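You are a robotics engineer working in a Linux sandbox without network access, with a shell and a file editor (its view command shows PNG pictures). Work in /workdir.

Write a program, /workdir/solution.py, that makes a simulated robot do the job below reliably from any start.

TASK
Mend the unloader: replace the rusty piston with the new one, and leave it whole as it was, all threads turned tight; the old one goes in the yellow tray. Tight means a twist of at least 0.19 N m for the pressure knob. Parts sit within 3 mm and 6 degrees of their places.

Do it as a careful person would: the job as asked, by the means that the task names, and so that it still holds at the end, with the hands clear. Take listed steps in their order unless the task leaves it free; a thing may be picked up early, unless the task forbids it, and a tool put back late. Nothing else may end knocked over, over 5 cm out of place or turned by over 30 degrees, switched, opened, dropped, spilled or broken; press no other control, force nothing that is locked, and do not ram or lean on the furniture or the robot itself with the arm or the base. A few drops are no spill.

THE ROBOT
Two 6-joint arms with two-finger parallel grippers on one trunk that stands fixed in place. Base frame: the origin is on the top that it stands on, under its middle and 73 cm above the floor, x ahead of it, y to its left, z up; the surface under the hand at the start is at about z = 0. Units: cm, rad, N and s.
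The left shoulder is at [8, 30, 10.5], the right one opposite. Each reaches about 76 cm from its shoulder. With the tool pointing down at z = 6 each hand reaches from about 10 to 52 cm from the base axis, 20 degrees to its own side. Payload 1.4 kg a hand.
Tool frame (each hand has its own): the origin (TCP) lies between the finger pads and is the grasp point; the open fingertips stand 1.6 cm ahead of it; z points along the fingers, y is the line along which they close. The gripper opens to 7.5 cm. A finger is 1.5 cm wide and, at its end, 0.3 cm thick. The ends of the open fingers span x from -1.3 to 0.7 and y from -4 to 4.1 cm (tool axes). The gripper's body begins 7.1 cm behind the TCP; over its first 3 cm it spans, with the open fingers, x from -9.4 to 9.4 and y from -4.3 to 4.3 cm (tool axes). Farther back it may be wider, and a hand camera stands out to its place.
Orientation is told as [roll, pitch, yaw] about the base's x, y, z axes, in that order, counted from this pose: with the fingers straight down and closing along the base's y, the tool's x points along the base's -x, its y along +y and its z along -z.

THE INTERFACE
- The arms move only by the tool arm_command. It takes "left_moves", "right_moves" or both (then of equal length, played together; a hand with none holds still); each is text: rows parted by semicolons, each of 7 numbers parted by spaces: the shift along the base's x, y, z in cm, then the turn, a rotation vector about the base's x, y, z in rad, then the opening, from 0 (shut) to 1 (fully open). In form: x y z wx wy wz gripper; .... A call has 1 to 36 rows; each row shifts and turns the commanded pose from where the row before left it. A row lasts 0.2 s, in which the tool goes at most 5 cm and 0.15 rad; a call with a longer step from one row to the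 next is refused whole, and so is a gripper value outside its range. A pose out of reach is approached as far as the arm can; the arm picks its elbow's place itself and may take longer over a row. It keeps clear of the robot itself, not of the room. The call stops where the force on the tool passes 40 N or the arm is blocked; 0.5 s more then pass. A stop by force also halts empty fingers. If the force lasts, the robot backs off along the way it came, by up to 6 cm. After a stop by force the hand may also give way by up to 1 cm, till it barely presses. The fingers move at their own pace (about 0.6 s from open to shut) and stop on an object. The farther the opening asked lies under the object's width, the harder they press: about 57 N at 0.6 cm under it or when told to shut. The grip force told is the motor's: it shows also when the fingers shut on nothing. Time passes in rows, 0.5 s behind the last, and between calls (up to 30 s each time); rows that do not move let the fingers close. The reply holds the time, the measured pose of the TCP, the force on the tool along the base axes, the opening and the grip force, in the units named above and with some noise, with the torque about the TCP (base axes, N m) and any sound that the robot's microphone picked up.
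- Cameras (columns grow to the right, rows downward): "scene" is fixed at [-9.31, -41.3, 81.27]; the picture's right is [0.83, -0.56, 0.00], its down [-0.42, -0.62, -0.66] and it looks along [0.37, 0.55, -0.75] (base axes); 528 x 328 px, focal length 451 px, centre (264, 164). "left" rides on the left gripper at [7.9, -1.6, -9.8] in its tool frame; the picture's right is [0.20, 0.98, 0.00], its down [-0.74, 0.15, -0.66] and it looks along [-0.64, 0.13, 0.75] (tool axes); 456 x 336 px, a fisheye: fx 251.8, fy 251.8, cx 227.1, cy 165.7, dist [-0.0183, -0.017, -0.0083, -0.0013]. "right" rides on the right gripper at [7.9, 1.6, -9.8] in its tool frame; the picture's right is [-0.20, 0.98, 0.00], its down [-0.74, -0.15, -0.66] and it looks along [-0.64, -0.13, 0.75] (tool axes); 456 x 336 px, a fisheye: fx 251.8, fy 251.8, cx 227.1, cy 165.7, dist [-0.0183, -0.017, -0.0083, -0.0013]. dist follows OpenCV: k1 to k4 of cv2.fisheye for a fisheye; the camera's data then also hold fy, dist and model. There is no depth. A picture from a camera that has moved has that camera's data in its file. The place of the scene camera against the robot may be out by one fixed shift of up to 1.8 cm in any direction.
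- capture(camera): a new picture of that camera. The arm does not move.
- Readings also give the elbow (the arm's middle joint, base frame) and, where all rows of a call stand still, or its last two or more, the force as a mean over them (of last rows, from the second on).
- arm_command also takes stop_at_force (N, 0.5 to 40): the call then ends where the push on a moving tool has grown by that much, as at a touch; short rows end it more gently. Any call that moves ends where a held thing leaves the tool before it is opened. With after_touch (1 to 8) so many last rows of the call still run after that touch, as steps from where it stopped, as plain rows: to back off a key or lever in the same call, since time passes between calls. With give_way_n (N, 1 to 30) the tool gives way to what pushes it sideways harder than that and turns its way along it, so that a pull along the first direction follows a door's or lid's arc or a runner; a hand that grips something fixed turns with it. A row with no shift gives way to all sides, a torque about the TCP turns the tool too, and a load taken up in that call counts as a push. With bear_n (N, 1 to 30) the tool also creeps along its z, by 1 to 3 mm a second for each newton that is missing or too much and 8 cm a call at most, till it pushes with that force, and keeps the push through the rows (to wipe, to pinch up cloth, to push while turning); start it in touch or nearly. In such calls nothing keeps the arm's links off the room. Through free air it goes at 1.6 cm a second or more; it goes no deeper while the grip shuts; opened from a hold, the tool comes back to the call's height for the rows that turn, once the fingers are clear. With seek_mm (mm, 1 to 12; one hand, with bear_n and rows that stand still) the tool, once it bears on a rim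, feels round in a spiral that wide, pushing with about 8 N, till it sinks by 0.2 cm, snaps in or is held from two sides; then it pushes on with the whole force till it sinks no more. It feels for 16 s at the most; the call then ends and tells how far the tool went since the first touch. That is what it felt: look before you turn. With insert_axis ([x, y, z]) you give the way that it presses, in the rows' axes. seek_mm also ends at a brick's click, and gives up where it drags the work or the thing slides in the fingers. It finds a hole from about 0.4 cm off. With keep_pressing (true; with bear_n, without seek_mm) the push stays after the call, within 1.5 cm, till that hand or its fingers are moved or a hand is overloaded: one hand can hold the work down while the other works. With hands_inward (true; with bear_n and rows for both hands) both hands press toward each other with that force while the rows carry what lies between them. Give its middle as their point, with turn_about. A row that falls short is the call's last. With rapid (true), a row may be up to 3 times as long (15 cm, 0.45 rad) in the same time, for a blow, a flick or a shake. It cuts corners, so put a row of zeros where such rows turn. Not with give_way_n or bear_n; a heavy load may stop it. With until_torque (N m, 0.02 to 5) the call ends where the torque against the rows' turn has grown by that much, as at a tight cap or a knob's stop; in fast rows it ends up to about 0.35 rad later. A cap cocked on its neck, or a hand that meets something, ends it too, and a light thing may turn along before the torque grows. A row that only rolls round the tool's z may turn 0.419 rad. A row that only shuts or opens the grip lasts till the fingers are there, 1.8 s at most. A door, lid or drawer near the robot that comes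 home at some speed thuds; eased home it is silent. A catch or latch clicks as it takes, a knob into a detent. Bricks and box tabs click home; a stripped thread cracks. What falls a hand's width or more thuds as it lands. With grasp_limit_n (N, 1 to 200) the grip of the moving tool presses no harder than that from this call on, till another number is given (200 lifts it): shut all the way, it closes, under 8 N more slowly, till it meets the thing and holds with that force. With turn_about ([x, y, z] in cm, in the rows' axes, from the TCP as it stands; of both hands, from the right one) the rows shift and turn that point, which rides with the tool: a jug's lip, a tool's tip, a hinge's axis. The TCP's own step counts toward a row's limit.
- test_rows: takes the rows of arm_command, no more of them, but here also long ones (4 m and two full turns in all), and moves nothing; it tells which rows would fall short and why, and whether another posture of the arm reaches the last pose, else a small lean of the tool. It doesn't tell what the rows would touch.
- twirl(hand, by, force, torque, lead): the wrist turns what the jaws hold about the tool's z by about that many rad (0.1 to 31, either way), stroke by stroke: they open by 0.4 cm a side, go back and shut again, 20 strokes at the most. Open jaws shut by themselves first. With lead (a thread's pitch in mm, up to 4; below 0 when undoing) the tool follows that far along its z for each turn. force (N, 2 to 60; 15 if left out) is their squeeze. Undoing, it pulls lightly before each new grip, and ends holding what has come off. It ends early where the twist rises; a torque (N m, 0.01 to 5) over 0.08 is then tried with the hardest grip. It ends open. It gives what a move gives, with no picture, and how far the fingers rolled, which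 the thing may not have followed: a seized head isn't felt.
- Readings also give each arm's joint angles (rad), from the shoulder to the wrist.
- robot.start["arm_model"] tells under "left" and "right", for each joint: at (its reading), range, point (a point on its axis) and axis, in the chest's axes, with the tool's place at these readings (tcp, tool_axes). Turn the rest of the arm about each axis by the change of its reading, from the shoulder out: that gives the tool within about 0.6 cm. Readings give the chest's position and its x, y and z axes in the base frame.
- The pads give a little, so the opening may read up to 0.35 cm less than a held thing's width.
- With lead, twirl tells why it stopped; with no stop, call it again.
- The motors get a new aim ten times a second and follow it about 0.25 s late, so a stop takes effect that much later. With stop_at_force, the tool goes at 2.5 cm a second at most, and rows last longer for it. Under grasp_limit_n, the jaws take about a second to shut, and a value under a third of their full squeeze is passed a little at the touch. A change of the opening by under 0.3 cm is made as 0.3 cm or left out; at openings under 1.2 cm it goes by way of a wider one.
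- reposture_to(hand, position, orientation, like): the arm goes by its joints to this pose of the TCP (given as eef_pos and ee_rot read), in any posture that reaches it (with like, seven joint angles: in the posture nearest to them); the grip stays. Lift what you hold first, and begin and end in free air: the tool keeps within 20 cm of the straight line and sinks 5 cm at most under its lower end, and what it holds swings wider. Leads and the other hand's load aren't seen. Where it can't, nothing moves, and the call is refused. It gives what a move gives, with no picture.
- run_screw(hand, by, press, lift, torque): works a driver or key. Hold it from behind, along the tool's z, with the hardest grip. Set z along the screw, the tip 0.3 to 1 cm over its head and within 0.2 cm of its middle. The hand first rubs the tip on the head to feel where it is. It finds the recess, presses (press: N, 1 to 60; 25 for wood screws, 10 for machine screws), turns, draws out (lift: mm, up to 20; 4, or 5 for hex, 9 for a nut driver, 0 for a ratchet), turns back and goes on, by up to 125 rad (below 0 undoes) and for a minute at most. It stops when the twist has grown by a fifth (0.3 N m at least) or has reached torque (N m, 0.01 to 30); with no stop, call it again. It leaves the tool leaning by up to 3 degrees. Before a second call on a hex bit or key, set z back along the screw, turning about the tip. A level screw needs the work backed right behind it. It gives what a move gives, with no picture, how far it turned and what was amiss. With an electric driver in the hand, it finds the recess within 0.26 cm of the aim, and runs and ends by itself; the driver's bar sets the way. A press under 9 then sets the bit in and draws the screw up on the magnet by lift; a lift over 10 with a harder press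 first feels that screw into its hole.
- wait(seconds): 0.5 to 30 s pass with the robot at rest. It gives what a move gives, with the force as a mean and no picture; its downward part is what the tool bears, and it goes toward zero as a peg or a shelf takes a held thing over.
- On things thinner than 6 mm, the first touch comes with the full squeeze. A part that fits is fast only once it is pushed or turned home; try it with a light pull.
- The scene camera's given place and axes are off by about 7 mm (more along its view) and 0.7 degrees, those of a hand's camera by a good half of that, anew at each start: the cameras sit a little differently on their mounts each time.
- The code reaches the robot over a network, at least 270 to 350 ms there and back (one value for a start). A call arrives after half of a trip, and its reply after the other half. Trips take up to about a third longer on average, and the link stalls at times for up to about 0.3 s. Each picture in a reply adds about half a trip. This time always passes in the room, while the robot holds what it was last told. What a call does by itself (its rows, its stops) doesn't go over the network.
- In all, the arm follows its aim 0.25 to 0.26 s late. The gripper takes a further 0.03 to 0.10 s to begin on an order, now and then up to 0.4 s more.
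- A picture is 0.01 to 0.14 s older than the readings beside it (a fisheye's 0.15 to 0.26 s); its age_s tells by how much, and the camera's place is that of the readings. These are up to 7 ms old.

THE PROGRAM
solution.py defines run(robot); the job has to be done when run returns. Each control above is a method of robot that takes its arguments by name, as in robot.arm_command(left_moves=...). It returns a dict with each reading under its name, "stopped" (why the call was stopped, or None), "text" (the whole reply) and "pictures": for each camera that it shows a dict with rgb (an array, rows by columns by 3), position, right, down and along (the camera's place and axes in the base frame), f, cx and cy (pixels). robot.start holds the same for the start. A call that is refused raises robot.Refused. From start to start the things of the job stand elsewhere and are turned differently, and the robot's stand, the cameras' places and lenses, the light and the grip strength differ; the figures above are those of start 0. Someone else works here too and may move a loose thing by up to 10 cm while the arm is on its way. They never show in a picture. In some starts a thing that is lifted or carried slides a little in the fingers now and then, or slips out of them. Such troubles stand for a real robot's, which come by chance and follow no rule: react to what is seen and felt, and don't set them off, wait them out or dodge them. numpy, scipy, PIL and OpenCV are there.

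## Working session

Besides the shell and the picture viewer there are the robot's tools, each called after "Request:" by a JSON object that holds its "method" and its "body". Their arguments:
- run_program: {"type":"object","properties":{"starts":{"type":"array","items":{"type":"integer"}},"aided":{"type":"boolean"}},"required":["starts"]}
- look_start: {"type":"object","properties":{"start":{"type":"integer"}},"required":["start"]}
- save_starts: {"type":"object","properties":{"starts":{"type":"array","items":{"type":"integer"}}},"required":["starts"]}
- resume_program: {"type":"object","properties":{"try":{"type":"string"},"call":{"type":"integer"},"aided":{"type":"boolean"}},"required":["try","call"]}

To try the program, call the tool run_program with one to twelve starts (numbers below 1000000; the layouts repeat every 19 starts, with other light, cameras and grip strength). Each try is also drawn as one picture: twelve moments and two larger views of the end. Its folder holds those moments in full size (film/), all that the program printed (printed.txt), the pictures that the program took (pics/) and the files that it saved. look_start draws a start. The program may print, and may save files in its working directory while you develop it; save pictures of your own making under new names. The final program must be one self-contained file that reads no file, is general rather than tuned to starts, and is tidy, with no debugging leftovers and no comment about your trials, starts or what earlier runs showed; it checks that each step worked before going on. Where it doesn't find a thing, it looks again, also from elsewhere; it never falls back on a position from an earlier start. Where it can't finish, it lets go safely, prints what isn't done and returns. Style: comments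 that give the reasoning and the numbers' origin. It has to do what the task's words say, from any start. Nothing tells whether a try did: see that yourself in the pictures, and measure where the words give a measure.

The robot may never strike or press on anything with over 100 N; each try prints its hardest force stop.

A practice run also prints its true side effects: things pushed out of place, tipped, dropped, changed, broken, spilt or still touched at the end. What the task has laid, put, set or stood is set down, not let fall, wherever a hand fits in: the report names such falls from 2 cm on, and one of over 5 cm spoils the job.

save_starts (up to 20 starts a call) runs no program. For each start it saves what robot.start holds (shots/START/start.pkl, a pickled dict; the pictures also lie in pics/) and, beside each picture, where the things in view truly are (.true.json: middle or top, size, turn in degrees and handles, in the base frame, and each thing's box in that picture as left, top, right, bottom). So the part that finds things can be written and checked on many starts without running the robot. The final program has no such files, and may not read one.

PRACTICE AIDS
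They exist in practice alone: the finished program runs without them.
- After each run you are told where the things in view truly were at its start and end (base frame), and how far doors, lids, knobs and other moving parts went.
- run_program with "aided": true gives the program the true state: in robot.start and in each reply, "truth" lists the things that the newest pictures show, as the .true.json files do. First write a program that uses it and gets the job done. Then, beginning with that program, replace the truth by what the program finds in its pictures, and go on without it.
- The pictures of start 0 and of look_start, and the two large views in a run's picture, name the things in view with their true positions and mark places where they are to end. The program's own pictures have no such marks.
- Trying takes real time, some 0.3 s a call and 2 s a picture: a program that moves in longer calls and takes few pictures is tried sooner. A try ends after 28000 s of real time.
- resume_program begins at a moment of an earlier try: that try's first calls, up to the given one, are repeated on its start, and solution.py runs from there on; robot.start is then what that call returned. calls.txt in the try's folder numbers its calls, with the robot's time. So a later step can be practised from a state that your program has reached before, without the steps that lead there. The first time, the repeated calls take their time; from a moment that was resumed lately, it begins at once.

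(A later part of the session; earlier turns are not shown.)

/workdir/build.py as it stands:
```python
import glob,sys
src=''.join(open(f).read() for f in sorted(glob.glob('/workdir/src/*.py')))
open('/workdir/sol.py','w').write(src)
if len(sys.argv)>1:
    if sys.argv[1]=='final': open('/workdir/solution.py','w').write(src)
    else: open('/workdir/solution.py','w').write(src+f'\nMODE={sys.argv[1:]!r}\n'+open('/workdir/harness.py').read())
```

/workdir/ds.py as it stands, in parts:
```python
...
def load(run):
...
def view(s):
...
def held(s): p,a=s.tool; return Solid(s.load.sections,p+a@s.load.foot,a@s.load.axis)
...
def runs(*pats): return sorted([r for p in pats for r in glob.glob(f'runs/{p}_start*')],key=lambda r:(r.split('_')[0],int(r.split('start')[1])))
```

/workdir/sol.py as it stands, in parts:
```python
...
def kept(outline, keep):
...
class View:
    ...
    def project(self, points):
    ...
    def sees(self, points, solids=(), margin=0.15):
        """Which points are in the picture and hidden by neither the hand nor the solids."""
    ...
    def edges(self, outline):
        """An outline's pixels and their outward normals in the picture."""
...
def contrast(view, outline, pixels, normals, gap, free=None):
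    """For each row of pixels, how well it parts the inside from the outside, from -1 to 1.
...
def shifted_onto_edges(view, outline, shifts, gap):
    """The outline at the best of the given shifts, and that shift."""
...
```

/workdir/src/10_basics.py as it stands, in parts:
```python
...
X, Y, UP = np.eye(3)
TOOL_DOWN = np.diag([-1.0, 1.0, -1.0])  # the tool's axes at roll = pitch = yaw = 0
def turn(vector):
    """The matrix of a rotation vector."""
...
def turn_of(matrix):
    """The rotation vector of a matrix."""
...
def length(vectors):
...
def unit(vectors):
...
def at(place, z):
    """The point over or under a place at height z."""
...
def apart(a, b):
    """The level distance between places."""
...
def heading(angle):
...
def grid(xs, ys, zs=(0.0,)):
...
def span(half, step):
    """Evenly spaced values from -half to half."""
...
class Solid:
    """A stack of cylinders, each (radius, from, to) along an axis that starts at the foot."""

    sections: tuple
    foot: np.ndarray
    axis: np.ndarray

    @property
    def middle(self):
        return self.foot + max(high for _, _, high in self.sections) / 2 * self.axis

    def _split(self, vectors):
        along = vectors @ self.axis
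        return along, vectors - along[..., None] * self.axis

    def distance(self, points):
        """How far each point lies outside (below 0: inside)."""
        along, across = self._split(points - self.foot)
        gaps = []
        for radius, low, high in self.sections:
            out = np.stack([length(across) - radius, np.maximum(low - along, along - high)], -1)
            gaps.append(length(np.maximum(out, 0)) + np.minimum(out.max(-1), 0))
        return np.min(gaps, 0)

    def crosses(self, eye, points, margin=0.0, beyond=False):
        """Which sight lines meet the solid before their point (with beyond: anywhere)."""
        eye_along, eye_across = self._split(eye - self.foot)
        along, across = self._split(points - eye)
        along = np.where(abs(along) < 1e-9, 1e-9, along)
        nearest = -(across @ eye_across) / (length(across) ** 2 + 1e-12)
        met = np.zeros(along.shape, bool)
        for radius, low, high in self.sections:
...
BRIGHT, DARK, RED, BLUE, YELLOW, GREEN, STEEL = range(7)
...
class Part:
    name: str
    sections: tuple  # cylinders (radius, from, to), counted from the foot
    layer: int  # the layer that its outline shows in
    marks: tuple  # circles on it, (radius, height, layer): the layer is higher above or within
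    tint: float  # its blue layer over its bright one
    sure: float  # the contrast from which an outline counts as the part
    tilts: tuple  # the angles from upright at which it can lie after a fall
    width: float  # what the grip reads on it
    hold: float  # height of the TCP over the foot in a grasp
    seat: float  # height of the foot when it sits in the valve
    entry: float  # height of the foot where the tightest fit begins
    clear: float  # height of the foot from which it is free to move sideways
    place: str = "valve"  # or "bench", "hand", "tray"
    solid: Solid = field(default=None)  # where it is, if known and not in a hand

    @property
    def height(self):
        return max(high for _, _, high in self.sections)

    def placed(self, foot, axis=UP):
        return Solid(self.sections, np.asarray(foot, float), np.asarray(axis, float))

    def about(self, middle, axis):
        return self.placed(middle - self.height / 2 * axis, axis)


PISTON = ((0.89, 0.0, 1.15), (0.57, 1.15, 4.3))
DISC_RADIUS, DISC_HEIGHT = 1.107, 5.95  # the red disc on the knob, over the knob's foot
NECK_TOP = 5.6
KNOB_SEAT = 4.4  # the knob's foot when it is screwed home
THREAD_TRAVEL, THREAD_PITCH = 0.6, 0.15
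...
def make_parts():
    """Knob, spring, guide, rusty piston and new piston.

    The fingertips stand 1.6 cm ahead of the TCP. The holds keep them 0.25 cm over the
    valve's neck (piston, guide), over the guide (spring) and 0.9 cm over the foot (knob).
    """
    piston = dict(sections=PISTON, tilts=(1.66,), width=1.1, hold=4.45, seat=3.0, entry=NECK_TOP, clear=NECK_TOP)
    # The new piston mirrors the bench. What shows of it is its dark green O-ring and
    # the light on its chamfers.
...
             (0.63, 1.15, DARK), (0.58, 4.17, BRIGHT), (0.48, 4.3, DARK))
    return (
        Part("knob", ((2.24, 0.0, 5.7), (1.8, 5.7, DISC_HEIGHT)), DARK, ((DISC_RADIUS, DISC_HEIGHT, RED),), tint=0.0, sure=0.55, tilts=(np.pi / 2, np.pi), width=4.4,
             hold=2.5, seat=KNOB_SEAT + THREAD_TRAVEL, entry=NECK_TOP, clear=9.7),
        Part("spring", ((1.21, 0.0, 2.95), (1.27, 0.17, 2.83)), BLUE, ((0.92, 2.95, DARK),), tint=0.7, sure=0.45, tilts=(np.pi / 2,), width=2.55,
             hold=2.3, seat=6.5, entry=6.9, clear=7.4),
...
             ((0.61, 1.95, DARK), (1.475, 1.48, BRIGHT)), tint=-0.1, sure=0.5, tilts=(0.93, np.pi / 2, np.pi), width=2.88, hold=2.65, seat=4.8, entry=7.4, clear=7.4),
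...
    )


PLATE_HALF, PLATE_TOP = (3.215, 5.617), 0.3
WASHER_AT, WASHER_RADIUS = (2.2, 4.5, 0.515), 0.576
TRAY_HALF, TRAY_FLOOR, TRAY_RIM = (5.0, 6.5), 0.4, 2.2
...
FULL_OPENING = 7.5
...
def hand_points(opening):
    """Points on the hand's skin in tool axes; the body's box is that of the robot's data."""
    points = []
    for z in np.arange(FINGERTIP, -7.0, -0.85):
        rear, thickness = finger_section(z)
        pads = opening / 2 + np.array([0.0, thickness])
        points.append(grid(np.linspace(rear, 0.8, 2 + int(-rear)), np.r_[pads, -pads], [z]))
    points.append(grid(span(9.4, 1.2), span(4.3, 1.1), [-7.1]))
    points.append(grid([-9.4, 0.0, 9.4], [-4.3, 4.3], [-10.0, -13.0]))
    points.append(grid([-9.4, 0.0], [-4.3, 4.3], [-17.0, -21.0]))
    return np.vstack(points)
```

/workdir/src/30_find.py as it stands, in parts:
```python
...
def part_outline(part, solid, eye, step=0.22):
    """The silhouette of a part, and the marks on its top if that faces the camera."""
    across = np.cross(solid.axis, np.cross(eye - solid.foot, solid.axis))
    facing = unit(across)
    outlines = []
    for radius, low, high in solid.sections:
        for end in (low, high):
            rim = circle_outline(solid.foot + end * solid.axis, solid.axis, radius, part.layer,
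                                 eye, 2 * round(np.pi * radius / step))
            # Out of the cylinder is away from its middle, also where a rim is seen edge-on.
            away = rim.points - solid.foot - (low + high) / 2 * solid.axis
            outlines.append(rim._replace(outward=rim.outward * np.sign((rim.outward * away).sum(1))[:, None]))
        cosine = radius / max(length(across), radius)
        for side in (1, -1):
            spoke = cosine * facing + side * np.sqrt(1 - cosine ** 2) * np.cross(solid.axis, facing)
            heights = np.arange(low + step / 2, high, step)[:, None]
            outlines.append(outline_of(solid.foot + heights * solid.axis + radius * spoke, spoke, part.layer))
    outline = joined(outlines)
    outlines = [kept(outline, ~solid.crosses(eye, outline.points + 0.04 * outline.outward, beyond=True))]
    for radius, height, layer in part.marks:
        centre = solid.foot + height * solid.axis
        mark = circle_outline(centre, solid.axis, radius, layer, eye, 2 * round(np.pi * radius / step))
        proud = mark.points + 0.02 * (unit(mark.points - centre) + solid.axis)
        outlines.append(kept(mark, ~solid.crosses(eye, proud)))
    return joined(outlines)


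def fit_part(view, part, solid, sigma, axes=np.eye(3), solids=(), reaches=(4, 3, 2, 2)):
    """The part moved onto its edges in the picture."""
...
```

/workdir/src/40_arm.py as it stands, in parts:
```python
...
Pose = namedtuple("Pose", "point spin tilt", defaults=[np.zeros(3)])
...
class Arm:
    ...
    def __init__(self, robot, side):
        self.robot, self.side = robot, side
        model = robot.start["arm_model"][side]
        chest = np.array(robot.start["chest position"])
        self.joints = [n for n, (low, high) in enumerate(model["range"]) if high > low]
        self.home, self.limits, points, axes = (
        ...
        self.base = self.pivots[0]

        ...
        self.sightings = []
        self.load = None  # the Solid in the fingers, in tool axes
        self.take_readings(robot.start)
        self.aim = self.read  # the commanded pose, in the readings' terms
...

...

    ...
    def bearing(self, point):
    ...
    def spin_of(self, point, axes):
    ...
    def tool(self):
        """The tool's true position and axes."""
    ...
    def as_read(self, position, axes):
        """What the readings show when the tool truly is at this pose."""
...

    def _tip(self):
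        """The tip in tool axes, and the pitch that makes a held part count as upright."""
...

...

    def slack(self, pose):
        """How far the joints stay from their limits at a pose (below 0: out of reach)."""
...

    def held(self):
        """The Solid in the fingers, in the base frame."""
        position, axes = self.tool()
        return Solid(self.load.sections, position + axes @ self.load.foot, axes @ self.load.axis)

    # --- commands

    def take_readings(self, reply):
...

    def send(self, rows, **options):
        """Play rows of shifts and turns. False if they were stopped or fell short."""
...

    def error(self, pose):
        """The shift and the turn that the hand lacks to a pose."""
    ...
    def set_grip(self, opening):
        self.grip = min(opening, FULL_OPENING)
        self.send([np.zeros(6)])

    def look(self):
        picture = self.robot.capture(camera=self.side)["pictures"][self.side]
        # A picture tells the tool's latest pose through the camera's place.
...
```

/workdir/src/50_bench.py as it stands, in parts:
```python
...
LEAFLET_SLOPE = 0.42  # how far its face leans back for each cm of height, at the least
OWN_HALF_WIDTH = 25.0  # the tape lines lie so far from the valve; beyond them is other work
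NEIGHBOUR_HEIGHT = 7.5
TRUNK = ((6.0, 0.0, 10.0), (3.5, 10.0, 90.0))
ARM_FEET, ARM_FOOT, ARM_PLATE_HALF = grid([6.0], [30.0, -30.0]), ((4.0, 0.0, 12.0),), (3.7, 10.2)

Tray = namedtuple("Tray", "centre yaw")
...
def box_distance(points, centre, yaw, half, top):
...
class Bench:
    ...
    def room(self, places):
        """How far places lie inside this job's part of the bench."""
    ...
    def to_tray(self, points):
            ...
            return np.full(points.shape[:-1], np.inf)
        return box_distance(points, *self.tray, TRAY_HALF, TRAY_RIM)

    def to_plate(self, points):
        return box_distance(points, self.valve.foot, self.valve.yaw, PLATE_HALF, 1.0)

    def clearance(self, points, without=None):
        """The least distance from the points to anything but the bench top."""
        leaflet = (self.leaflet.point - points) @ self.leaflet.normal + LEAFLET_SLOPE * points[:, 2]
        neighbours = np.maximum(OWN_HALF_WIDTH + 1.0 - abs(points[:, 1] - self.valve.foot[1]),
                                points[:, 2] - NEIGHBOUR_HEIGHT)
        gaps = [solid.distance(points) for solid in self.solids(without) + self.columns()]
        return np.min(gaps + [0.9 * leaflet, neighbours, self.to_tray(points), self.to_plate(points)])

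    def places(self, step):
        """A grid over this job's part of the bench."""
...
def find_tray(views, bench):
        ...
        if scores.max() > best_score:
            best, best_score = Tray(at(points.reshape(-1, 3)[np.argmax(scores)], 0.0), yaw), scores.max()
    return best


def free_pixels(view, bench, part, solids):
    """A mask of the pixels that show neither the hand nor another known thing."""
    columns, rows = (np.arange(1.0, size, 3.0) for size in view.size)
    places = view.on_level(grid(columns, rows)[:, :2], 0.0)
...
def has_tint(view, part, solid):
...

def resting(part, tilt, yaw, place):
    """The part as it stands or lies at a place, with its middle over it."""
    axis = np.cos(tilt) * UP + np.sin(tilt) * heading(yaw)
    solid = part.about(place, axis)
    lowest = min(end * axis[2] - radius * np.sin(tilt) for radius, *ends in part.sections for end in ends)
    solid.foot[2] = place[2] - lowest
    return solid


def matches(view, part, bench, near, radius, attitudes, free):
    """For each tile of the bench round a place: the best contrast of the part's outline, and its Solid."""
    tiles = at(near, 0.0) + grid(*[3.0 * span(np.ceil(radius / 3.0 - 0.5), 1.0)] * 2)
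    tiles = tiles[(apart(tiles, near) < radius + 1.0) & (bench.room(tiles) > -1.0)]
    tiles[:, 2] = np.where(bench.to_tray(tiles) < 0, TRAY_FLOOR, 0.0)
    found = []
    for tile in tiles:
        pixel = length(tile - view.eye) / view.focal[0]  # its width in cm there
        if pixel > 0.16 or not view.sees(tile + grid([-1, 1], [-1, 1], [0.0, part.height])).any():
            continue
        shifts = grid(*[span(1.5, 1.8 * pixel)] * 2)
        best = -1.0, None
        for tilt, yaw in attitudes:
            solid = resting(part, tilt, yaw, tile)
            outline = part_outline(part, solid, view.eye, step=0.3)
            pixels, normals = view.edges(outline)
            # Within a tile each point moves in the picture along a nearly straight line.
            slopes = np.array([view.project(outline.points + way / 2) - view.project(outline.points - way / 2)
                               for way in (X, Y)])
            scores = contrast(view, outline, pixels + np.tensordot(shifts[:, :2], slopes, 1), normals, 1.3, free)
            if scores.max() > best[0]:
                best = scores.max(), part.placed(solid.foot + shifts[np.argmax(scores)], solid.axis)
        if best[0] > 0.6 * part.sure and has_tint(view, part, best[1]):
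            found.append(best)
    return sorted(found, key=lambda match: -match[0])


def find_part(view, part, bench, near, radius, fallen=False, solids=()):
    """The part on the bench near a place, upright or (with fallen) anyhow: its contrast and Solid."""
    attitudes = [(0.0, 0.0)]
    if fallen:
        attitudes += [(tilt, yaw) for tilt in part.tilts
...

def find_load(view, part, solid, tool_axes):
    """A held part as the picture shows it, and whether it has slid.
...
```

```bash
cd /workdir && python - <<'E'
# ---------------- basics
s=open('src/10_basics.py').read()
s=s.replace('''    hold: float  # height of the TCP over the foot in a grasp
''','''    hold: float  # height of the TCP over the foot in a grasp from above
    pinch: float  # how far from the foot a leaning hand takes it
''')
a=s.index("    piston = dict("); b=s.index("PLATE_HALF, PLATE_TOP")
s=s[:a]+'''    piston = dict(sections=PISTON, tilts=(1.66,), width=1.1, hold=4.45, pinch=3.1,
                  seat=3.0, entry=NECK_TOP, clear=NECK_TOP)
    # The new piston mirrors the bench. What shows of it is its dark green O-ring and
    # the light on its chamfers.
    bands = ((0.89, 0.25, GREEN), (0.89, 0.36, DARK), (0.89, 0.82, BRIGHT), (0.89, 1.14, BRIGHT),
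             (0.63, 1.15, DARK), (0.58, 4.17, BRIGHT), (0.48, 4.3, DARK))
    return (
        Part("knob", ((2.24, 0.0, 5.7), (1.8, 5.7, DISC_HEIGHT)), DARK, ((DISC_RADIUS, DISC_HEIGHT, RED),),
             tint=0.0, sure=0.55, tilts=(np.pi / 2, np.pi), width=4.4, hold=2.5, pinch=3.8,
             seat=KNOB_SEAT + THREAD_TRAVEL, entry=NECK_TOP, clear=9.7),
        Part("spring", ((1.21, 0.0, 2.95), (1.27, 0.17, 2.83)), BLUE, ((0.92, 2.95, DARK),),
             tint=0.7, sure=0.45, tilts=(np.pi / 2,), width=2.55, hold=2.3, pinch=1.9,
             seat=6.5, entry=6.9, clear=7.4),
        Part("guide", ((0.95, 0.0, 0.7), (1.475, 0.7, 1.57), (0.85, 1.57, 1.95)), BRIGHT,
             ((0.61, 0.0, DARK), (1.475, 1.48, BRIGHT), (0.61, 1.95, DARK)),
             tint=-0.1, sure=0.5, tilts=(0.93, np.pi / 2, np.pi), width=2.88, hold=2.65, pinch=1.2,
             seat=4.8, entry=7.4, clear=7.4),
        Part("rusty piston", layer=DARK, marks=(), tint=-0.7, sure=0.5, **piston),
        Part("new piston", layer=STEEL, marks=bands, tint=0.0, sure=0.25, place="bench", **piston),
    )


'''+s[b:]
s=s.replace('''    def _split(self, vectors):''','''    @property
    def tilt(self):
        return np.arccos(np.clip(self.axis[2], -1, 1))

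    def in_axes(self, position, axes):
        return Solid(self.sections, (self.foot - position) @ axes, self.axis @ axes)

    def from_axes(self, position, axes):
        return Solid(self.sections, position + axes @ self.foot, axes @ self.axis)

    def extent(self, direction):
        """How far it reaches from its middle along a direction."""
        cosine = self.axis @ direction
        return (self.foot - self.middle) @ direction + max(
            end * cosine + radius * np.sqrt(max(1 - cosine ** 2, 0)) for radius, *ends in self.sections for end in ends)

    def _split(self, vectors):''')
s=s.replace('''place: str = "valve"  # or "bench", "hand", "tray"''','''place: str = "valve"  # or "bench" (which takes in the tray), or "hand"''')
s=s.replace('''    return np.vstack(points)
''','''    return np.vstack(points)


def pitch_of(load):
    """The pitch of the tool at which a Solid, given in tool axes, is upright."""
    return np.arctan2(-load.axis[0], -load.axis[2])


def downward(pitch):
    """The way down in tool axes. With a pitch over 0 the camera's side is the low one."""
    return np.array([np.sin(pitch), 0.0, np.cos(pitch)])


def body_depth(pitch):
    """How far the gripper's body reaches below the TCP."""
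    return 9.4 * abs(np.sin(pitch)) - 7.1 * np.cos(pitch)
''')
open('src/10_basics.py','w').write(s)

s=open('src/30_find.py').read()
s=s.replace("(unit(mark.points - centre) + solid.axis)","(unit(mark.points - centre) + (1 if height else -1) * solid.axis)")
open('src/30_find.py','w').write(s)

# ---------------- arm
s=open('src/40_arm.py').read()
s=s.replace("        self.load = None  # the Solid in the fingers, in tool axes\n","        self.empty()\n")
a=s.index("    def _tip(self):"); b=s.index("    def slack(")
s=s[:a]+'''    def empty(self):
        self.load, self.pitch, self.tip = None, 0.0, np.zeros(3)

    def hold(self, load, pitch=None):
        """Note the Solid in the fingers (tool axes) and the tool's pitch for setting it down.

        Poses now tell where its underside is, and count as untilted at that pitch.
        """
        self.load, self.pitch = load, pitch_of(load) if pitch is None else pitch
        self.tip = load.middle + load.extent(downward(self.pitch)) * downward(self.pitch)

    def tool_at(self, pose):
        axes = (turn(pose.tilt) @ turn((self.bearing(pose.point) + pose.spin) * UP)
                @ TOOL_DOWN @ turn(-self.pitch * Y))
        return pose.point - axes @ self.tip, axes

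    def pose(self):
        position, axes = self.tool()
        point, axes = position + axes @ self.tip, axes @ turn(self.pitch * Y)
        tilt = unit(np.cross(axes[:, 2], UP)) * np.arccos(np.clip(-axes[2, 2], -1, 1))
        return Pose(point, self.spin_of(point, turn(-tilt) @ axes), tilt)

'''+s[b:]
a=s.index("    def held(self):"); b=s.index("    # --- commands")
s=s[:a]+'''    def held(self):
        """The Solid in the fingers, in the base frame."""
        return self.load.from_axes(*self.tool())

'''+s[b:]
a=s.index("    def send(self"); b=s.index("    def error(self")
s=s[:a]+'''    def moves(self, rows):
        return {f"{self.side}_moves": ";".join(
            " ".join(f"{number:.5f}" for number in [*row, self.grip / FULL_OPENING]) for row in rows)}

    def row_to(self, pose):
        """The shift and turn that take the command to a pose, and the command then."""
        position, axes = self.as_read(*self.tool_at(pose))
        aim = position + self.trim[:3], turn(self.trim[3:]) @ axes
        return np.r_[aim[0] - self.aim[0], turn_of(aim[1] @ self.aim[1].T)], aim

    def permits(self, pose):
        """Near its own foot the arm may be in the hand's way; the robot knows."""
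        return (apart(pose.point, self.base) > 20.0 or "no clear posture" not in
                self.robot.test_rows(**self.moves([self.row_to(pose)[0]]))["text"])

    def send(self, rows, **options):
        """Play rows of shifts and turns. False if they were stopped or fell short."""
        for first in range(0, len(rows), 36):
            before = self.opening
            reply = self.robot.arm_command(**self.moves(rows[first:first + 36]), **options)
            self.take_readings(reply)
            whole = not reply["stopped"] and "out of reach" not in reply["text"]
            if not whole:
                self.aim = self.read  # the robot has done the same
            if self.load is not None and (self.opening < before - 0.5 or "left the tool" in reply["text"]):
                raise Lost
            if not whole:
                return False
        return True

    def follow(self, poses, **options):
        """Move through the poses, a row for each unless that would be too long."""
        rows, longest = [], np.array([4.5, 0.4 if options.get("rapid") else 0.145])
        for pose in poses:
            step, self.aim = self.row_to(pose)
            count = 1 + int(max(length(step.reshape(2, 3)) / longest))
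            rows += [step / count] * count
        return self.send(rows, **options)

'''+s[b:]
s=s.replace('''        self.send([np.zeros(6)])
''','''        self.send([np.zeros(6)])
        if self.grip > self.opening + 0.3:  # the fingers are sometimes late
            self.send([np.zeros(6)])
''')
open('src/40_arm.py','w').write(s)

# ---------------- bench
s=open('src/50_bench.py').read()
s=s.replace("ARM_FEET, ARM_FOOT, ARM_PLATE_HALF = grid([6.0], [30.0, -30.0]), ((4.0, 0.0, 12.0),), (3.7, 10.2)","ARM_FEET, ARM_FOOT, ARM_PLATE_HALF = grid([6.0], [30.0, -30.0]), ((4.0, 0.0, 12.0),), (3.7, 10.2)")
s=s.replace("NEIGHBOUR_HEIGHT = 7.5\n","NEIGHBOUR_HEIGHT, NEIGHBOUR_LEAFLETS = 7.5, 18.0  # its tallest thing; its leaflets' x from the valve\n")
a=s.index("        leaflet = (self.leaflet.point - points)"); b=s.index("        gaps = [solid.distance(points)")
s=s[:a]+'''        inside = OWN_HALF_WIDTH + 1.0 - abs(points[:, 1] - self.valve.foot[1])
        leaflet = LEAFLET_SLOPE * points[:, 2] + np.where(
            inside > 0, (self.leaflet.point - points) @ self.leaflet.normal,
            self.valve.foot[0] + NEIGHBOUR_LEAFLETS - points[:, 0])
        neighbours = np.maximum(inside, points[:, 2] - NEIGHBOUR_HEIGHT)
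'''+s[b:]
s=s.replace('''    def clearance(self''','''    def floor(self, places):
        """The points on which things stand at these places."""
        level = places * [1, 1, 0]
        return level + np.where(self.to_tray(level) < 0, TRAY_FLOOR, 0.0)[..., None] * UP

    def clearance(self''')
s=s.replace('''        return box_distance(points, *self.tray, TRAY_HALF, TRAY_RIM)
''','''        return box_distance(points, *self.tray, TRAY_HALF, TRAY_RIM)

    def to_tray_wall(self, points):
        """The wall slopes in by about 0.6 cm."""
        return np.maximum(abs(self.to_tray(points - 20 * UP) + 0.3) - 0.3, points[..., 2] - TRAY_RIM)
''')
s=s.replace("neighbours, self.to_tray(points), self.to_plate(points)])","neighbours, self.to_tray_wall(points), self.to_plate(points)])")
s=s.replace('''            best, best_score = Tray(at(points.reshape(-1, 3)[np.argmax(scores)], 0.0), yaw), scores.max()
    return best
''','''            best, best_score = Tray(at(points.reshape(-1, 3)[np.argmax(scores)], 0.0), yaw), scores.max()
    if best is not None and bench.tray is not None:
        # Where only a part of it shows, the known place is the better one as long as it fits.
        if votes[box_distance(points, *bench.tray, np.add(TRAY_HALF, 0.3), 9.0) < 0].mean() > best_score - 0.05:
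            return bench.tray
    return best
''')
a=s.index("def resting("); b=s.index("def find_load(")
s=s[:a]+'''def resting(part, tilt, yaw, place):
    """The part as it stands or lies on a point, with its middle over it."""
    solid = part.about(place, np.cos(tilt) * UP + np.sin(tilt) * heading(yaw))
    return part.placed(solid.foot + solid.extent(-UP) * UP, solid.axis)


def matches(view, part, bench, near, radius, attitudes, free):
    """For the tiles of the bench round a place, the best first: the part's best contrast and Solid."""
    tiles = near + grid(*[3.0 * span(np.ceil(radius / 3.0 - 0.5), 1.0)] * 2)
    found = []
    for tile in bench.floor(tiles[(apart(tiles, near) < radius + 1.0) & (bench.room(tiles) > -1.0)]):
        pixel = length(tile - view.eye) / view.focal[0]  # its width in cm there
        if pixel > 0.14 or not view.sees(tile + grid([-1, 1], [-1, 1], [0.0, part.height])).any():
            continue
        shifts = grid(*[span(1.5, 1.8 * pixel)] * 2)
        best = -1.0, None
        for tilt, yaw in attitudes:
            solid = resting(part, tilt, yaw, tile)
            outline = part_outline(part, solid, view.eye, step=0.3)
            pixels, normals = view.edges(outline)
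            # Within a tile each point moves in the picture along a nearly straight line.
            slopes = np.array([view.project(outline.points + way / 2) - view.project(outline.points - way / 2)
                               for way in (X, Y)])
            scores = contrast(view, outline, pixels + np.tensordot(shifts[:, :2], slopes, 1), normals, 1.3, free)
            if scores.max() > best[0]:
                best = scores.max(), part.placed(solid.foot + shifts[np.argmax(scores)], solid.axis)
        if best[0] > 0.6 * part.sure and has_tint(view, part, best[1]):
            found.append(best)
    return sorted(found, key=lambda match: -match[0])


def find_part(view, part, bench, near, radius, fallen=True, solids=()):
    """The part on the bench within a radius of a place: its contrast and its Solid (or None).

    It is looked for on its ends first, and with fallen also lying, unless it plainly stands.
    """
    free = free_pixels(view, bench, part, solids)
    on_end = [(tilt, 0.0) for tilt in (0.0, *part.tilts) if tilt % np.pi == 0]
    lying = [(tilt, yaw) for tilt in part.tilts if tilt < np.pi for yaw in np.arange(28) * np.pi / 14]
    best = part.sure, None
    for attitudes in (on_end, lying)[:1 + fallen]:
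        for _, solid in matches(view, part, bench, near, radius, attitudes, free)[:4]:
            yaw_doubt = 1e-3 if attitudes is on_end else 0.15
            solid = fit_part(view, part, solid, [0.3, 0.3, 0.15, 1e-3, 1e-3, yaw_doubt], reaches=(3, 2, 2))
            outline = part_outline(part, solid, view.eye)
            pixels, normals = view.edges(outline)
            score = contrast(view, outline, pixels[None], normals, 1.3, free)[0]
            if score > best[0]:
                best = score, solid
        if best[0] > 1.45 * part.sure:
            break
    return best


def find_in_valve(view, part, bench):
    """The part where it sits in the valve, or on top of what is in there: its contrast and Solid."""
    solids, foot = bench.solids(without=part), bench.valve.foot
    best = 0.0, None
    for z in np.arange(part.seat - 0.8, part.clear + 0.3, 0.2):
        solid = part.placed(at(foot, z))
        outline = part_outline(part, solid, view.eye)
        outline = kept(outline, view.sees(outline.points, solids, margin=-0.1))
        if len(outline.points) < 15:
            continue
        play = np.clip(0.3 * (z - part.seat), 0.08, 0.6)  # the higher it is, the less it is guided
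        outline, shift = shifted_onto_edges(view, outline, grid(*[span(play, 0.08)] * 2), 1.3)
        pixels, normals = view.edges(outline)
        score = contrast(view, outline, pixels[None], normals, 1.3)[0] * (1 - 0.3 * length(shift))
        if score > best[0]:
            best = score, part.placed(solid.foot + shift)
    return best


'''+s[b:]
open('src/50_bench.py','w').write(s)
E
python build.py; cat > t29.py <<'E'
from ds import *
import sys
HH={'new piston':2.2,'rusty piston':2.2,'spring':1.6,'guide':1.05,'knob':3.}
KEY={'new piston':'new','guide':'guide','spring':'spring','knob':'knob','rusty piston':'rusty'}
R={}
for r in runs('021'):
    D=load(r); seen=set()
    for i,s in enumerate(D):
        if not s.side or s.step=='survey': continue
        for name in KEY:
            if KEY[name] not in s.step: continue
            p=s.parts[name]; last=i+1==len(D) or D[i+1].step!=s.step
            kind=None
            if p.place=='valve' and s.step.startswith('take') and s.step not in seen: kind='before'; seen.add(s.step)
            if p.place=='valve' and s.step.startswith('insert') and last: kind='after'
            if kind:
                sc,so=find_in_valve(view(s),p,s.bench); z=KNOB_SEAT if name=='knob' else p.seat
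                R.setdefault((name,kind),[]).append([sc,*(so.foot-at(s.bench.valve.foot,z))])
                # the part above must not be seen
                nxt={'spring':'knob','guide':'spring','rusty piston':'guide','new piston':'guide'}.get(name)
                if nxt: R.setdefault((nxt,'absent'),[]).append([find_in_valve(view(s),s.parts[nxt],s.bench)[0],0,0,0])
for k in sorted(R): A=np.array(R[k]); print(k,len(A),'score',np.percentile(A[:,0],[0,50,100]),'xy max',abs(A[:,1:3]).max().round(2),'z',np.percentile(A[:,3],[0,50,100]))
E
python t29.py
```

```text
('guide', 'absent') 21 score [0.1  0.15 0.23] xy max 0.0 z [0. 0. 0.]
('guide', 'after') 10 score [0.42 0.77 1.  ] xy max 0.08 z [0. 0. 0.]
('guide', 'before') 11 score [0.76 1.   1.  ] xy max 0.08 z [-0.2  0.   0. ]
('knob', 'absent') 21 score [0.1  0.16 0.21] xy max 0.0 z [0. 0. 0.]
('knob', 'after') 9 score [0.77 0.85 0.95] xy max 0.08 z [-0.2 -0.2  0. ]
('knob', 'before') 11 score [0.78 0.84 0.91] xy max 0.08 z [-0.2 -0.2  0. ]
('new piston', 'after') 10 score [0.5  0.68 0.83] xy max 0.08 z [-0.2  0.   0. ]
('rusty piston', 'before') 11 score [0.28 0.4  0.55] xy max 0.3 z [-0.2  2.6  2.8]
('spring', 'absent') 21 score [0.01 0.05 0.11] xy max 0.0 z [0. 0. 0.]
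('spring', 'after') 10 score [0.74 0.88 1.  ] xy max 0.08 z [-0.2  0.   0. ]
('spring', 'before') 11 score [0.78 0.95 1.  ] xy max 0.0 z [0. 0. 0.]
```

```bash
cd /workdir && ls && wc -l src/* harness.py build.py
```

```text
__pycache__
anom.py
build.py
cam.py
dev.py
ds.py
fing.pkl
fingM.pkl
fit.py
fits.pkl
fits2.pkl
harness.py
kin.py
mont.py
pics
runs
shots
sol.py
solution.py
src
start0
t1.py
t10.py
t11.py
t12.py
t2.py
t20.py
t21.py
t22.py
t23.py
t24.py
t25.py
t26.py
t27.py
t28.py
t29.py
t3.py
t4.py
t5.py
t6.py
t7.py
t8.py
t9.py
v
  288 src/10_basics.py
  215 src/20_view.py
  139 src/30_find.py
  256 src/40_arm.py
  256 src/50_bench.py
  463 src/60_job.py
   88 harness.py
    6 build.py
 1711 total
```

```bash
cd /workdir && cat src/10_basics.py
```

```text
"""Replace the rusty piston of the unloader valve and put the valve together again.

From the bottom up the valve is: body, piston, guide, spring, knob (see its leaflet).
Only the knob has a thread; the other parts lie loose under it.

The joint readings are degrees off and the parts fit within 2 mm, so each arm is
first calibrated on the valve with its own camera. After that every grasp and every
fit is aimed by a close picture, ended by touch and checked before the next step.

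Lengths are in cm and angles in rad, in the base frame unless a comment says otherwise.
Sizes of things were measured in calibrated close pictures and by the grip's opening.
"""
from collections import namedtuple
from copy import copy
from dataclasses import dataclass, field

import cv2
import numpy as np
from scipy.optimize import least_squares
from scipy.spatial.transform import Rotation


class Failed(Exception):
    """The job cannot go on."""


class Lost(Exception):
    """A part is not in the fingers, or not where it was thought to be."""


# ---------------------------------------------------------------------------- geometry

X, Y, UP = np.eye(3)
TOOL_DOWN = np.diag([-1.0, 1.0, -1.0])  # the tool's axes at roll = pitch = yaw = 0


def turn(vector):
    """The matrix of a rotation vector."""
    return cv2.Rodrigues(np.asarray(vector, float))[0]


def turn_of(matrix):
    """The rotation vector of a matrix."""
    return cv2.Rodrigues(matrix)[0].ravel()


def length(vectors):
    return np.linalg.norm(vectors, axis=-1)


def unit(vectors):
    return vectors / (length(vectors)[..., None] + 1e-12)


def at(place, z):
    """The point over or under a place at height z."""
    return np.array([place[0], place[1], z], float)


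def apart(a, b):
    """The level distance between places."""
    return length(np.asarray(a)[..., :2] - np.asarray(b)[..., :2])


def heading(angle):
    return np.stack([np.cos(angle), np.sin(angle), np.zeros_like(angle)], -1)


def grid(xs, ys, zs=(0.0,)):
    return np.stack(np.meshgrid(xs, ys, zs, indexing="ij"), -1).reshape(-1, 3).astype(float)


def span(half, step):
    """Evenly spaced values from -half to half."""
    return np.linspace(-half, half, 2 * round(half / step) + 1)


@dataclass
class Solid:
    """A stack of cylinders, each (radius, from, to) along an axis that starts at the foot."""

    sections: tuple
    foot: np.ndarray
    axis: np.ndarray

    @property
    def middle(self):
        return self.foot + max(high for _, _, high in self.sections) / 2 * self.axis

    @property
    def tilt(self):
        return np.arccos(np.clip(self.axis[2], -1, 1))

    def in_axes(self, position, axes):
        return Solid(self.sections, (self.foot - position) @ axes, self.axis @ axes)

    def from_axes(self, position, axes):
        return Solid(self.sections, position + axes @ self.foot, axes @ self.axis)

    def extent(self, direction):
        """How far it reaches from its middle along a direction."""
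        cosine = self.axis @ direction
        return (self.foot - self.middle) @ direction + max(
            end * cosine + radius * np.sqrt(max(1 - cosine ** 2, 0)) for radius, *ends in self.sections for end in ends)

    def _split(self, vectors):
        along = vectors @ self.axis
        return along, vectors - along[..., None] * self.axis

    def distance(self, points):
        """How far each point lies outside (below 0: inside)."""
        along, across = self._split(points - self.foot)
        gaps = []
        for radius, low, high in self.sections:
            out = np.stack([length(across) - radius, np.maximum(low - along, along - high)], -1)
            gaps.append(length(np.maximum(out, 0)) + np.minimum(out.max(-1), 0))
        return np.min(gaps, 0)

    def crosses(self, eye, points, margin=0.0, beyond=False):
        """Which sight lines meet the solid before their point (with beyond: anywhere)."""
        eye_along, eye_across = self._split(eye - self.foot)
        along, across = self._split(points - eye)
        along = np.where(abs(along) < 1e-9, 1e-9, along)
        nearest = -(across @ eye_across) / (length(across) ** 2 + 1e-12)
        met = np.zeros(along.shape, bool)
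        for radius, low, high in self.sections:
            a, b = (low - margin - eye_along) / along, (high + margin - eye_along) / along
            first = np.maximum(np.minimum(a, b), 0)
            last = np.minimum(np.maximum(a, b), np.inf if beyond else 1)
            gap = length(eye_across + np.clip(nearest, first, last)[..., None] * across)
            met |= (first < last) & (gap < radius + margin)
        return met

    def skin(self):
        """Points on the rims, enough to keep the solid clear of other things."""
        side = unit(np.cross(self.axis, X if abs(self.axis[0]) < 0.7 else Y))
        ring = heading(np.arange(12) * np.pi / 6) @ [side, np.cross(self.axis, side), self.axis]
        return np.vstack([self.foot + end * self.axis + radius * ring
                          for radius, *ends in self.sections for end in ends])


# -------------------------------------------------------------------------- the things

# Picture layers. A thing is higher in its layer than what lies round it. STEEL is the
# brightness with either sign, since polished steel mirrors whatever is near.
BRIGHT, DARK, RED, BLUE, YELLOW, GREEN, STEEL = range(7)


@dataclass(eq=False)
class Part:
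    name: str
    sections: tuple  # cylinders (radius, from, to), counted from the foot
    layer: int  # the layer that its outline shows in
    marks: tuple  # circles on it, (radius, height, layer): the layer is higher above or within
    tint: float  # its blue layer over its bright one
    sure: float  # the contrast from which an outline counts as the part
    tilts: tuple  # the angles from upright at which it can lie after a fall
    width: float  # what the grip reads on it
    hold: float  # height of the TCP over the foot in a grasp from above
    pinch: float  # how far from the foot a leaning hand takes it
    seat: float  # height of the foot when it sits in the valve
    entry: float  # height of the foot where the tightest fit begins
    clear: float  # height of the foot from which it is free to move sideways
    place: str = "valve"  # or "bench" (which takes in the tray), or "hand"
    solid: Solid = field(default=None)  # where it is, if known and not in a hand

    @property
    def height(self):
        return max(high for _, _, high in self.sections)

    def placed(self, foot, axis=UP):
        return Solid(self.sections, np.asarray(foot, float), np.asarray(axis, float))

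    def about(self, middle, axis):
        return self.placed(middle - self.height / 2 * axis, axis)


PISTON = ((0.89, 0.0, 1.15), (0.57, 1.15, 4.3))
DISC_RADIUS, DISC_HEIGHT = 1.107, 5.95  # the red disc on the knob, over the knob's foot
NECK_TOP = 5.6
KNOB_SEAT = 4.4  # the knob's foot when it is screwed home
THREAD_TRAVEL, THREAD_PITCH = 0.6, 0.15
THREAD_TURN = 2 * np.pi * THREAD_TRAVEL / THREAD_PITCH  # four turns


def make_parts():
    """Knob, spring, guide, rusty piston and new piston.

    The fingertips stand 1.6 cm ahead of the TCP. The holds keep them 0.25 cm over the
    valve's neck (piston, guide), over the guide (spring) and 0.9 cm over the foot (knob).
    """
    piston = dict(sections=PISTON, tilts=(1.66,), width=1.1, hold=4.45, pinch=3.1,
                  seat=3.0, entry=NECK_TOP, clear=NECK_TOP)
    # The new piston mirrors the bench. What shows of it is its dark green O-ring and
    # the light on its chamfers.
    bands = ((0.89, 0.25, GREEN), (0.89, 0.36, DARK), (0.89, 0.82, BRIGHT), (0.89, 1.14, BRIGHT),
             (0.63, 1.15, DARK), (0.58, 4.17, BRIGHT), (0.48, 4.3, DARK))
    return (
        Part("knob", ((2.24, 0.0, 5.7), (1.8, 5.7, DISC_HEIGHT)), DARK, ((DISC_RADIUS, DISC_HEIGHT, RED),),
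             tint=0.0, sure=0.55, tilts=(np.pi / 2, np.pi), width=4.4, hold=2.5, pinch=3.8,
             seat=KNOB_SEAT + THREAD_TRAVEL, entry=NECK_TOP, clear=9.7),
        Part("spring", ((1.21, 0.0, 2.95), (1.27, 0.17, 2.83)), BLUE, ((0.92, 2.95, DARK),),
             tint=0.7, sure=0.45, tilts=(np.pi / 2,), width=2.55, hold=2.3, pinch=1.9,
             seat=6.5, entry=6.9, clear=7.4),
        Part("guide", ((0.95, 0.0, 0.7), (1.475, 0.7, 1.57), (0.85, 1.57, 1.95)), BRIGHT,
             ((0.61, 0.0, DARK), (1.475, 1.48, BRIGHT), (0.61, 1.95, DARK)),
             tint=-0.1, sure=0.5, tilts=(0.93, np.pi / 2, np.pi), width=2.88, hold=2.65, pinch=1.2,
             seat=4.8, entry=7.4, clear=7.4),
        Part("rusty piston", layer=DARK, marks=(), tint=-0.7, sure=0.5, **piston),
        Part("new piston", layer=STEEL, marks=bands, tint=0.0, sure=0.25, place="bench", **piston),
    )


PLATE_HALF, PLATE_TOP = (3.215, 5.617), 0.3
WASHER_AT, WASHER_RADIUS = (2.2, 4.5, 0.515), 0.576
TRAY_HALF, TRAY_FLOOR, TRAY_RIM = (5.0, 6.5), 0.4, 2.2


@dataclass
class Valve:
    """The valve's body, bolted to the bench. Its ports lie along its own y."""

    foot: np.ndarray
    yaw: float

    @property
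    def axes(self):
        return turn(self.yaw * UP)

    def solids(self):
        ports = Solid(((1.35, -4.8, 4.8),), at(self.foot, 2.0), self.axes[:, 1])
        return [ports, Solid(((2.75, 0.6, 3.7), (2.1, 3.7, 4.4), (1.7, 4.4, NECK_TOP)), self.foot, UP)]


# ---------------------------------------------------------------------------- the hand

FULL_OPENING = 7.5
FINGERTIP = 1.6
# A finger's outline as its own camera sees it, in tool axes, with y counted from its pad:
# down the outer front edge, round the tip and back along the pad's rear edge.
FINGER_OUTLINE = np.array([
    [0.79, 2.14, -4.9], [0.8, 1.35, -3.0], [0.77, 0.66, -1.29], [0.74, 0.46, 0.0],
    [0.7, 0.21, 1.52], [0.56, -0.01, 1.59], [-0.43, -0.03, 1.54], [-1.76, -0.03, 0.0],
    [-3.05, 0.05, -1.5], [-4.37, 0.14, -3.0]])


def finger_section(z):
    """The rear edge (tool x) and the thickness of a finger, which is a wedge, at tool z."""
    rear = -0.45 - 0.86 * (FINGERTIP - z)
    return rear, np.interp(z, FINGER_OUTLINE[:5, 2], FINGER_OUTLINE[:5, 1])


def inside_hand(points, opening, margin):
    """Which points, in tool axes, lie within the fingers or the gripper's body."""
    x, y, z = np.moveaxis(points, -1, 0)
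    rear, thickness = finger_section(z)
    out = abs(y) - opening / 2
    finger = ((z < FINGERTIP + margin) & (rear - margin < x) & (x < 0.8 + margin)
              & (-margin < out) & (out < thickness + margin))
    return finger | ((z < -5.0) & (x < 1.5) & (abs(y) < 7.0))


def hand_points(opening):
    """Points on the hand's skin in tool axes; the body's box is that of the robot's data."""
    points = []
    for z in np.arange(FINGERTIP, -7.0, -0.85):
        rear, thickness = finger_section(z)
        pads = opening / 2 + np.array([0.0, thickness])
        points.append(grid(np.linspace(rear, 0.8, 2 + int(-rear)), np.r_[pads, -pads], [z]))
    points.append(grid(span(9.4, 1.2), span(4.3, 1.1), [-7.1]))
    points.append(grid([-9.4, 0.0, 9.4], [-4.3, 4.3], [-10.0, -13.0]))
    points.append(grid([-9.4, 0.0], [-4.3, 4.3], [-17.0, -21.0]))
    return np.vstack(points)


def pitch_of(load):
    """The pitch of the tool at which a Solid, given in tool axes, is upright."""
    return np.arctan2(-load.axis[0], -load.axis[2])


def downward(pitch):
    """The way down in tool axes. With a pitch over 0 the camera's side is the low one."""
    return np.array([np.sin(pitch), 0.0, np.cos(pitch)])


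def body_depth(pitch):
    """How far the gripper's body reaches below the TCP."""
    return 9.4 * abs(np.sin(pitch)) - 7.1 * np.cos(pitch)
```

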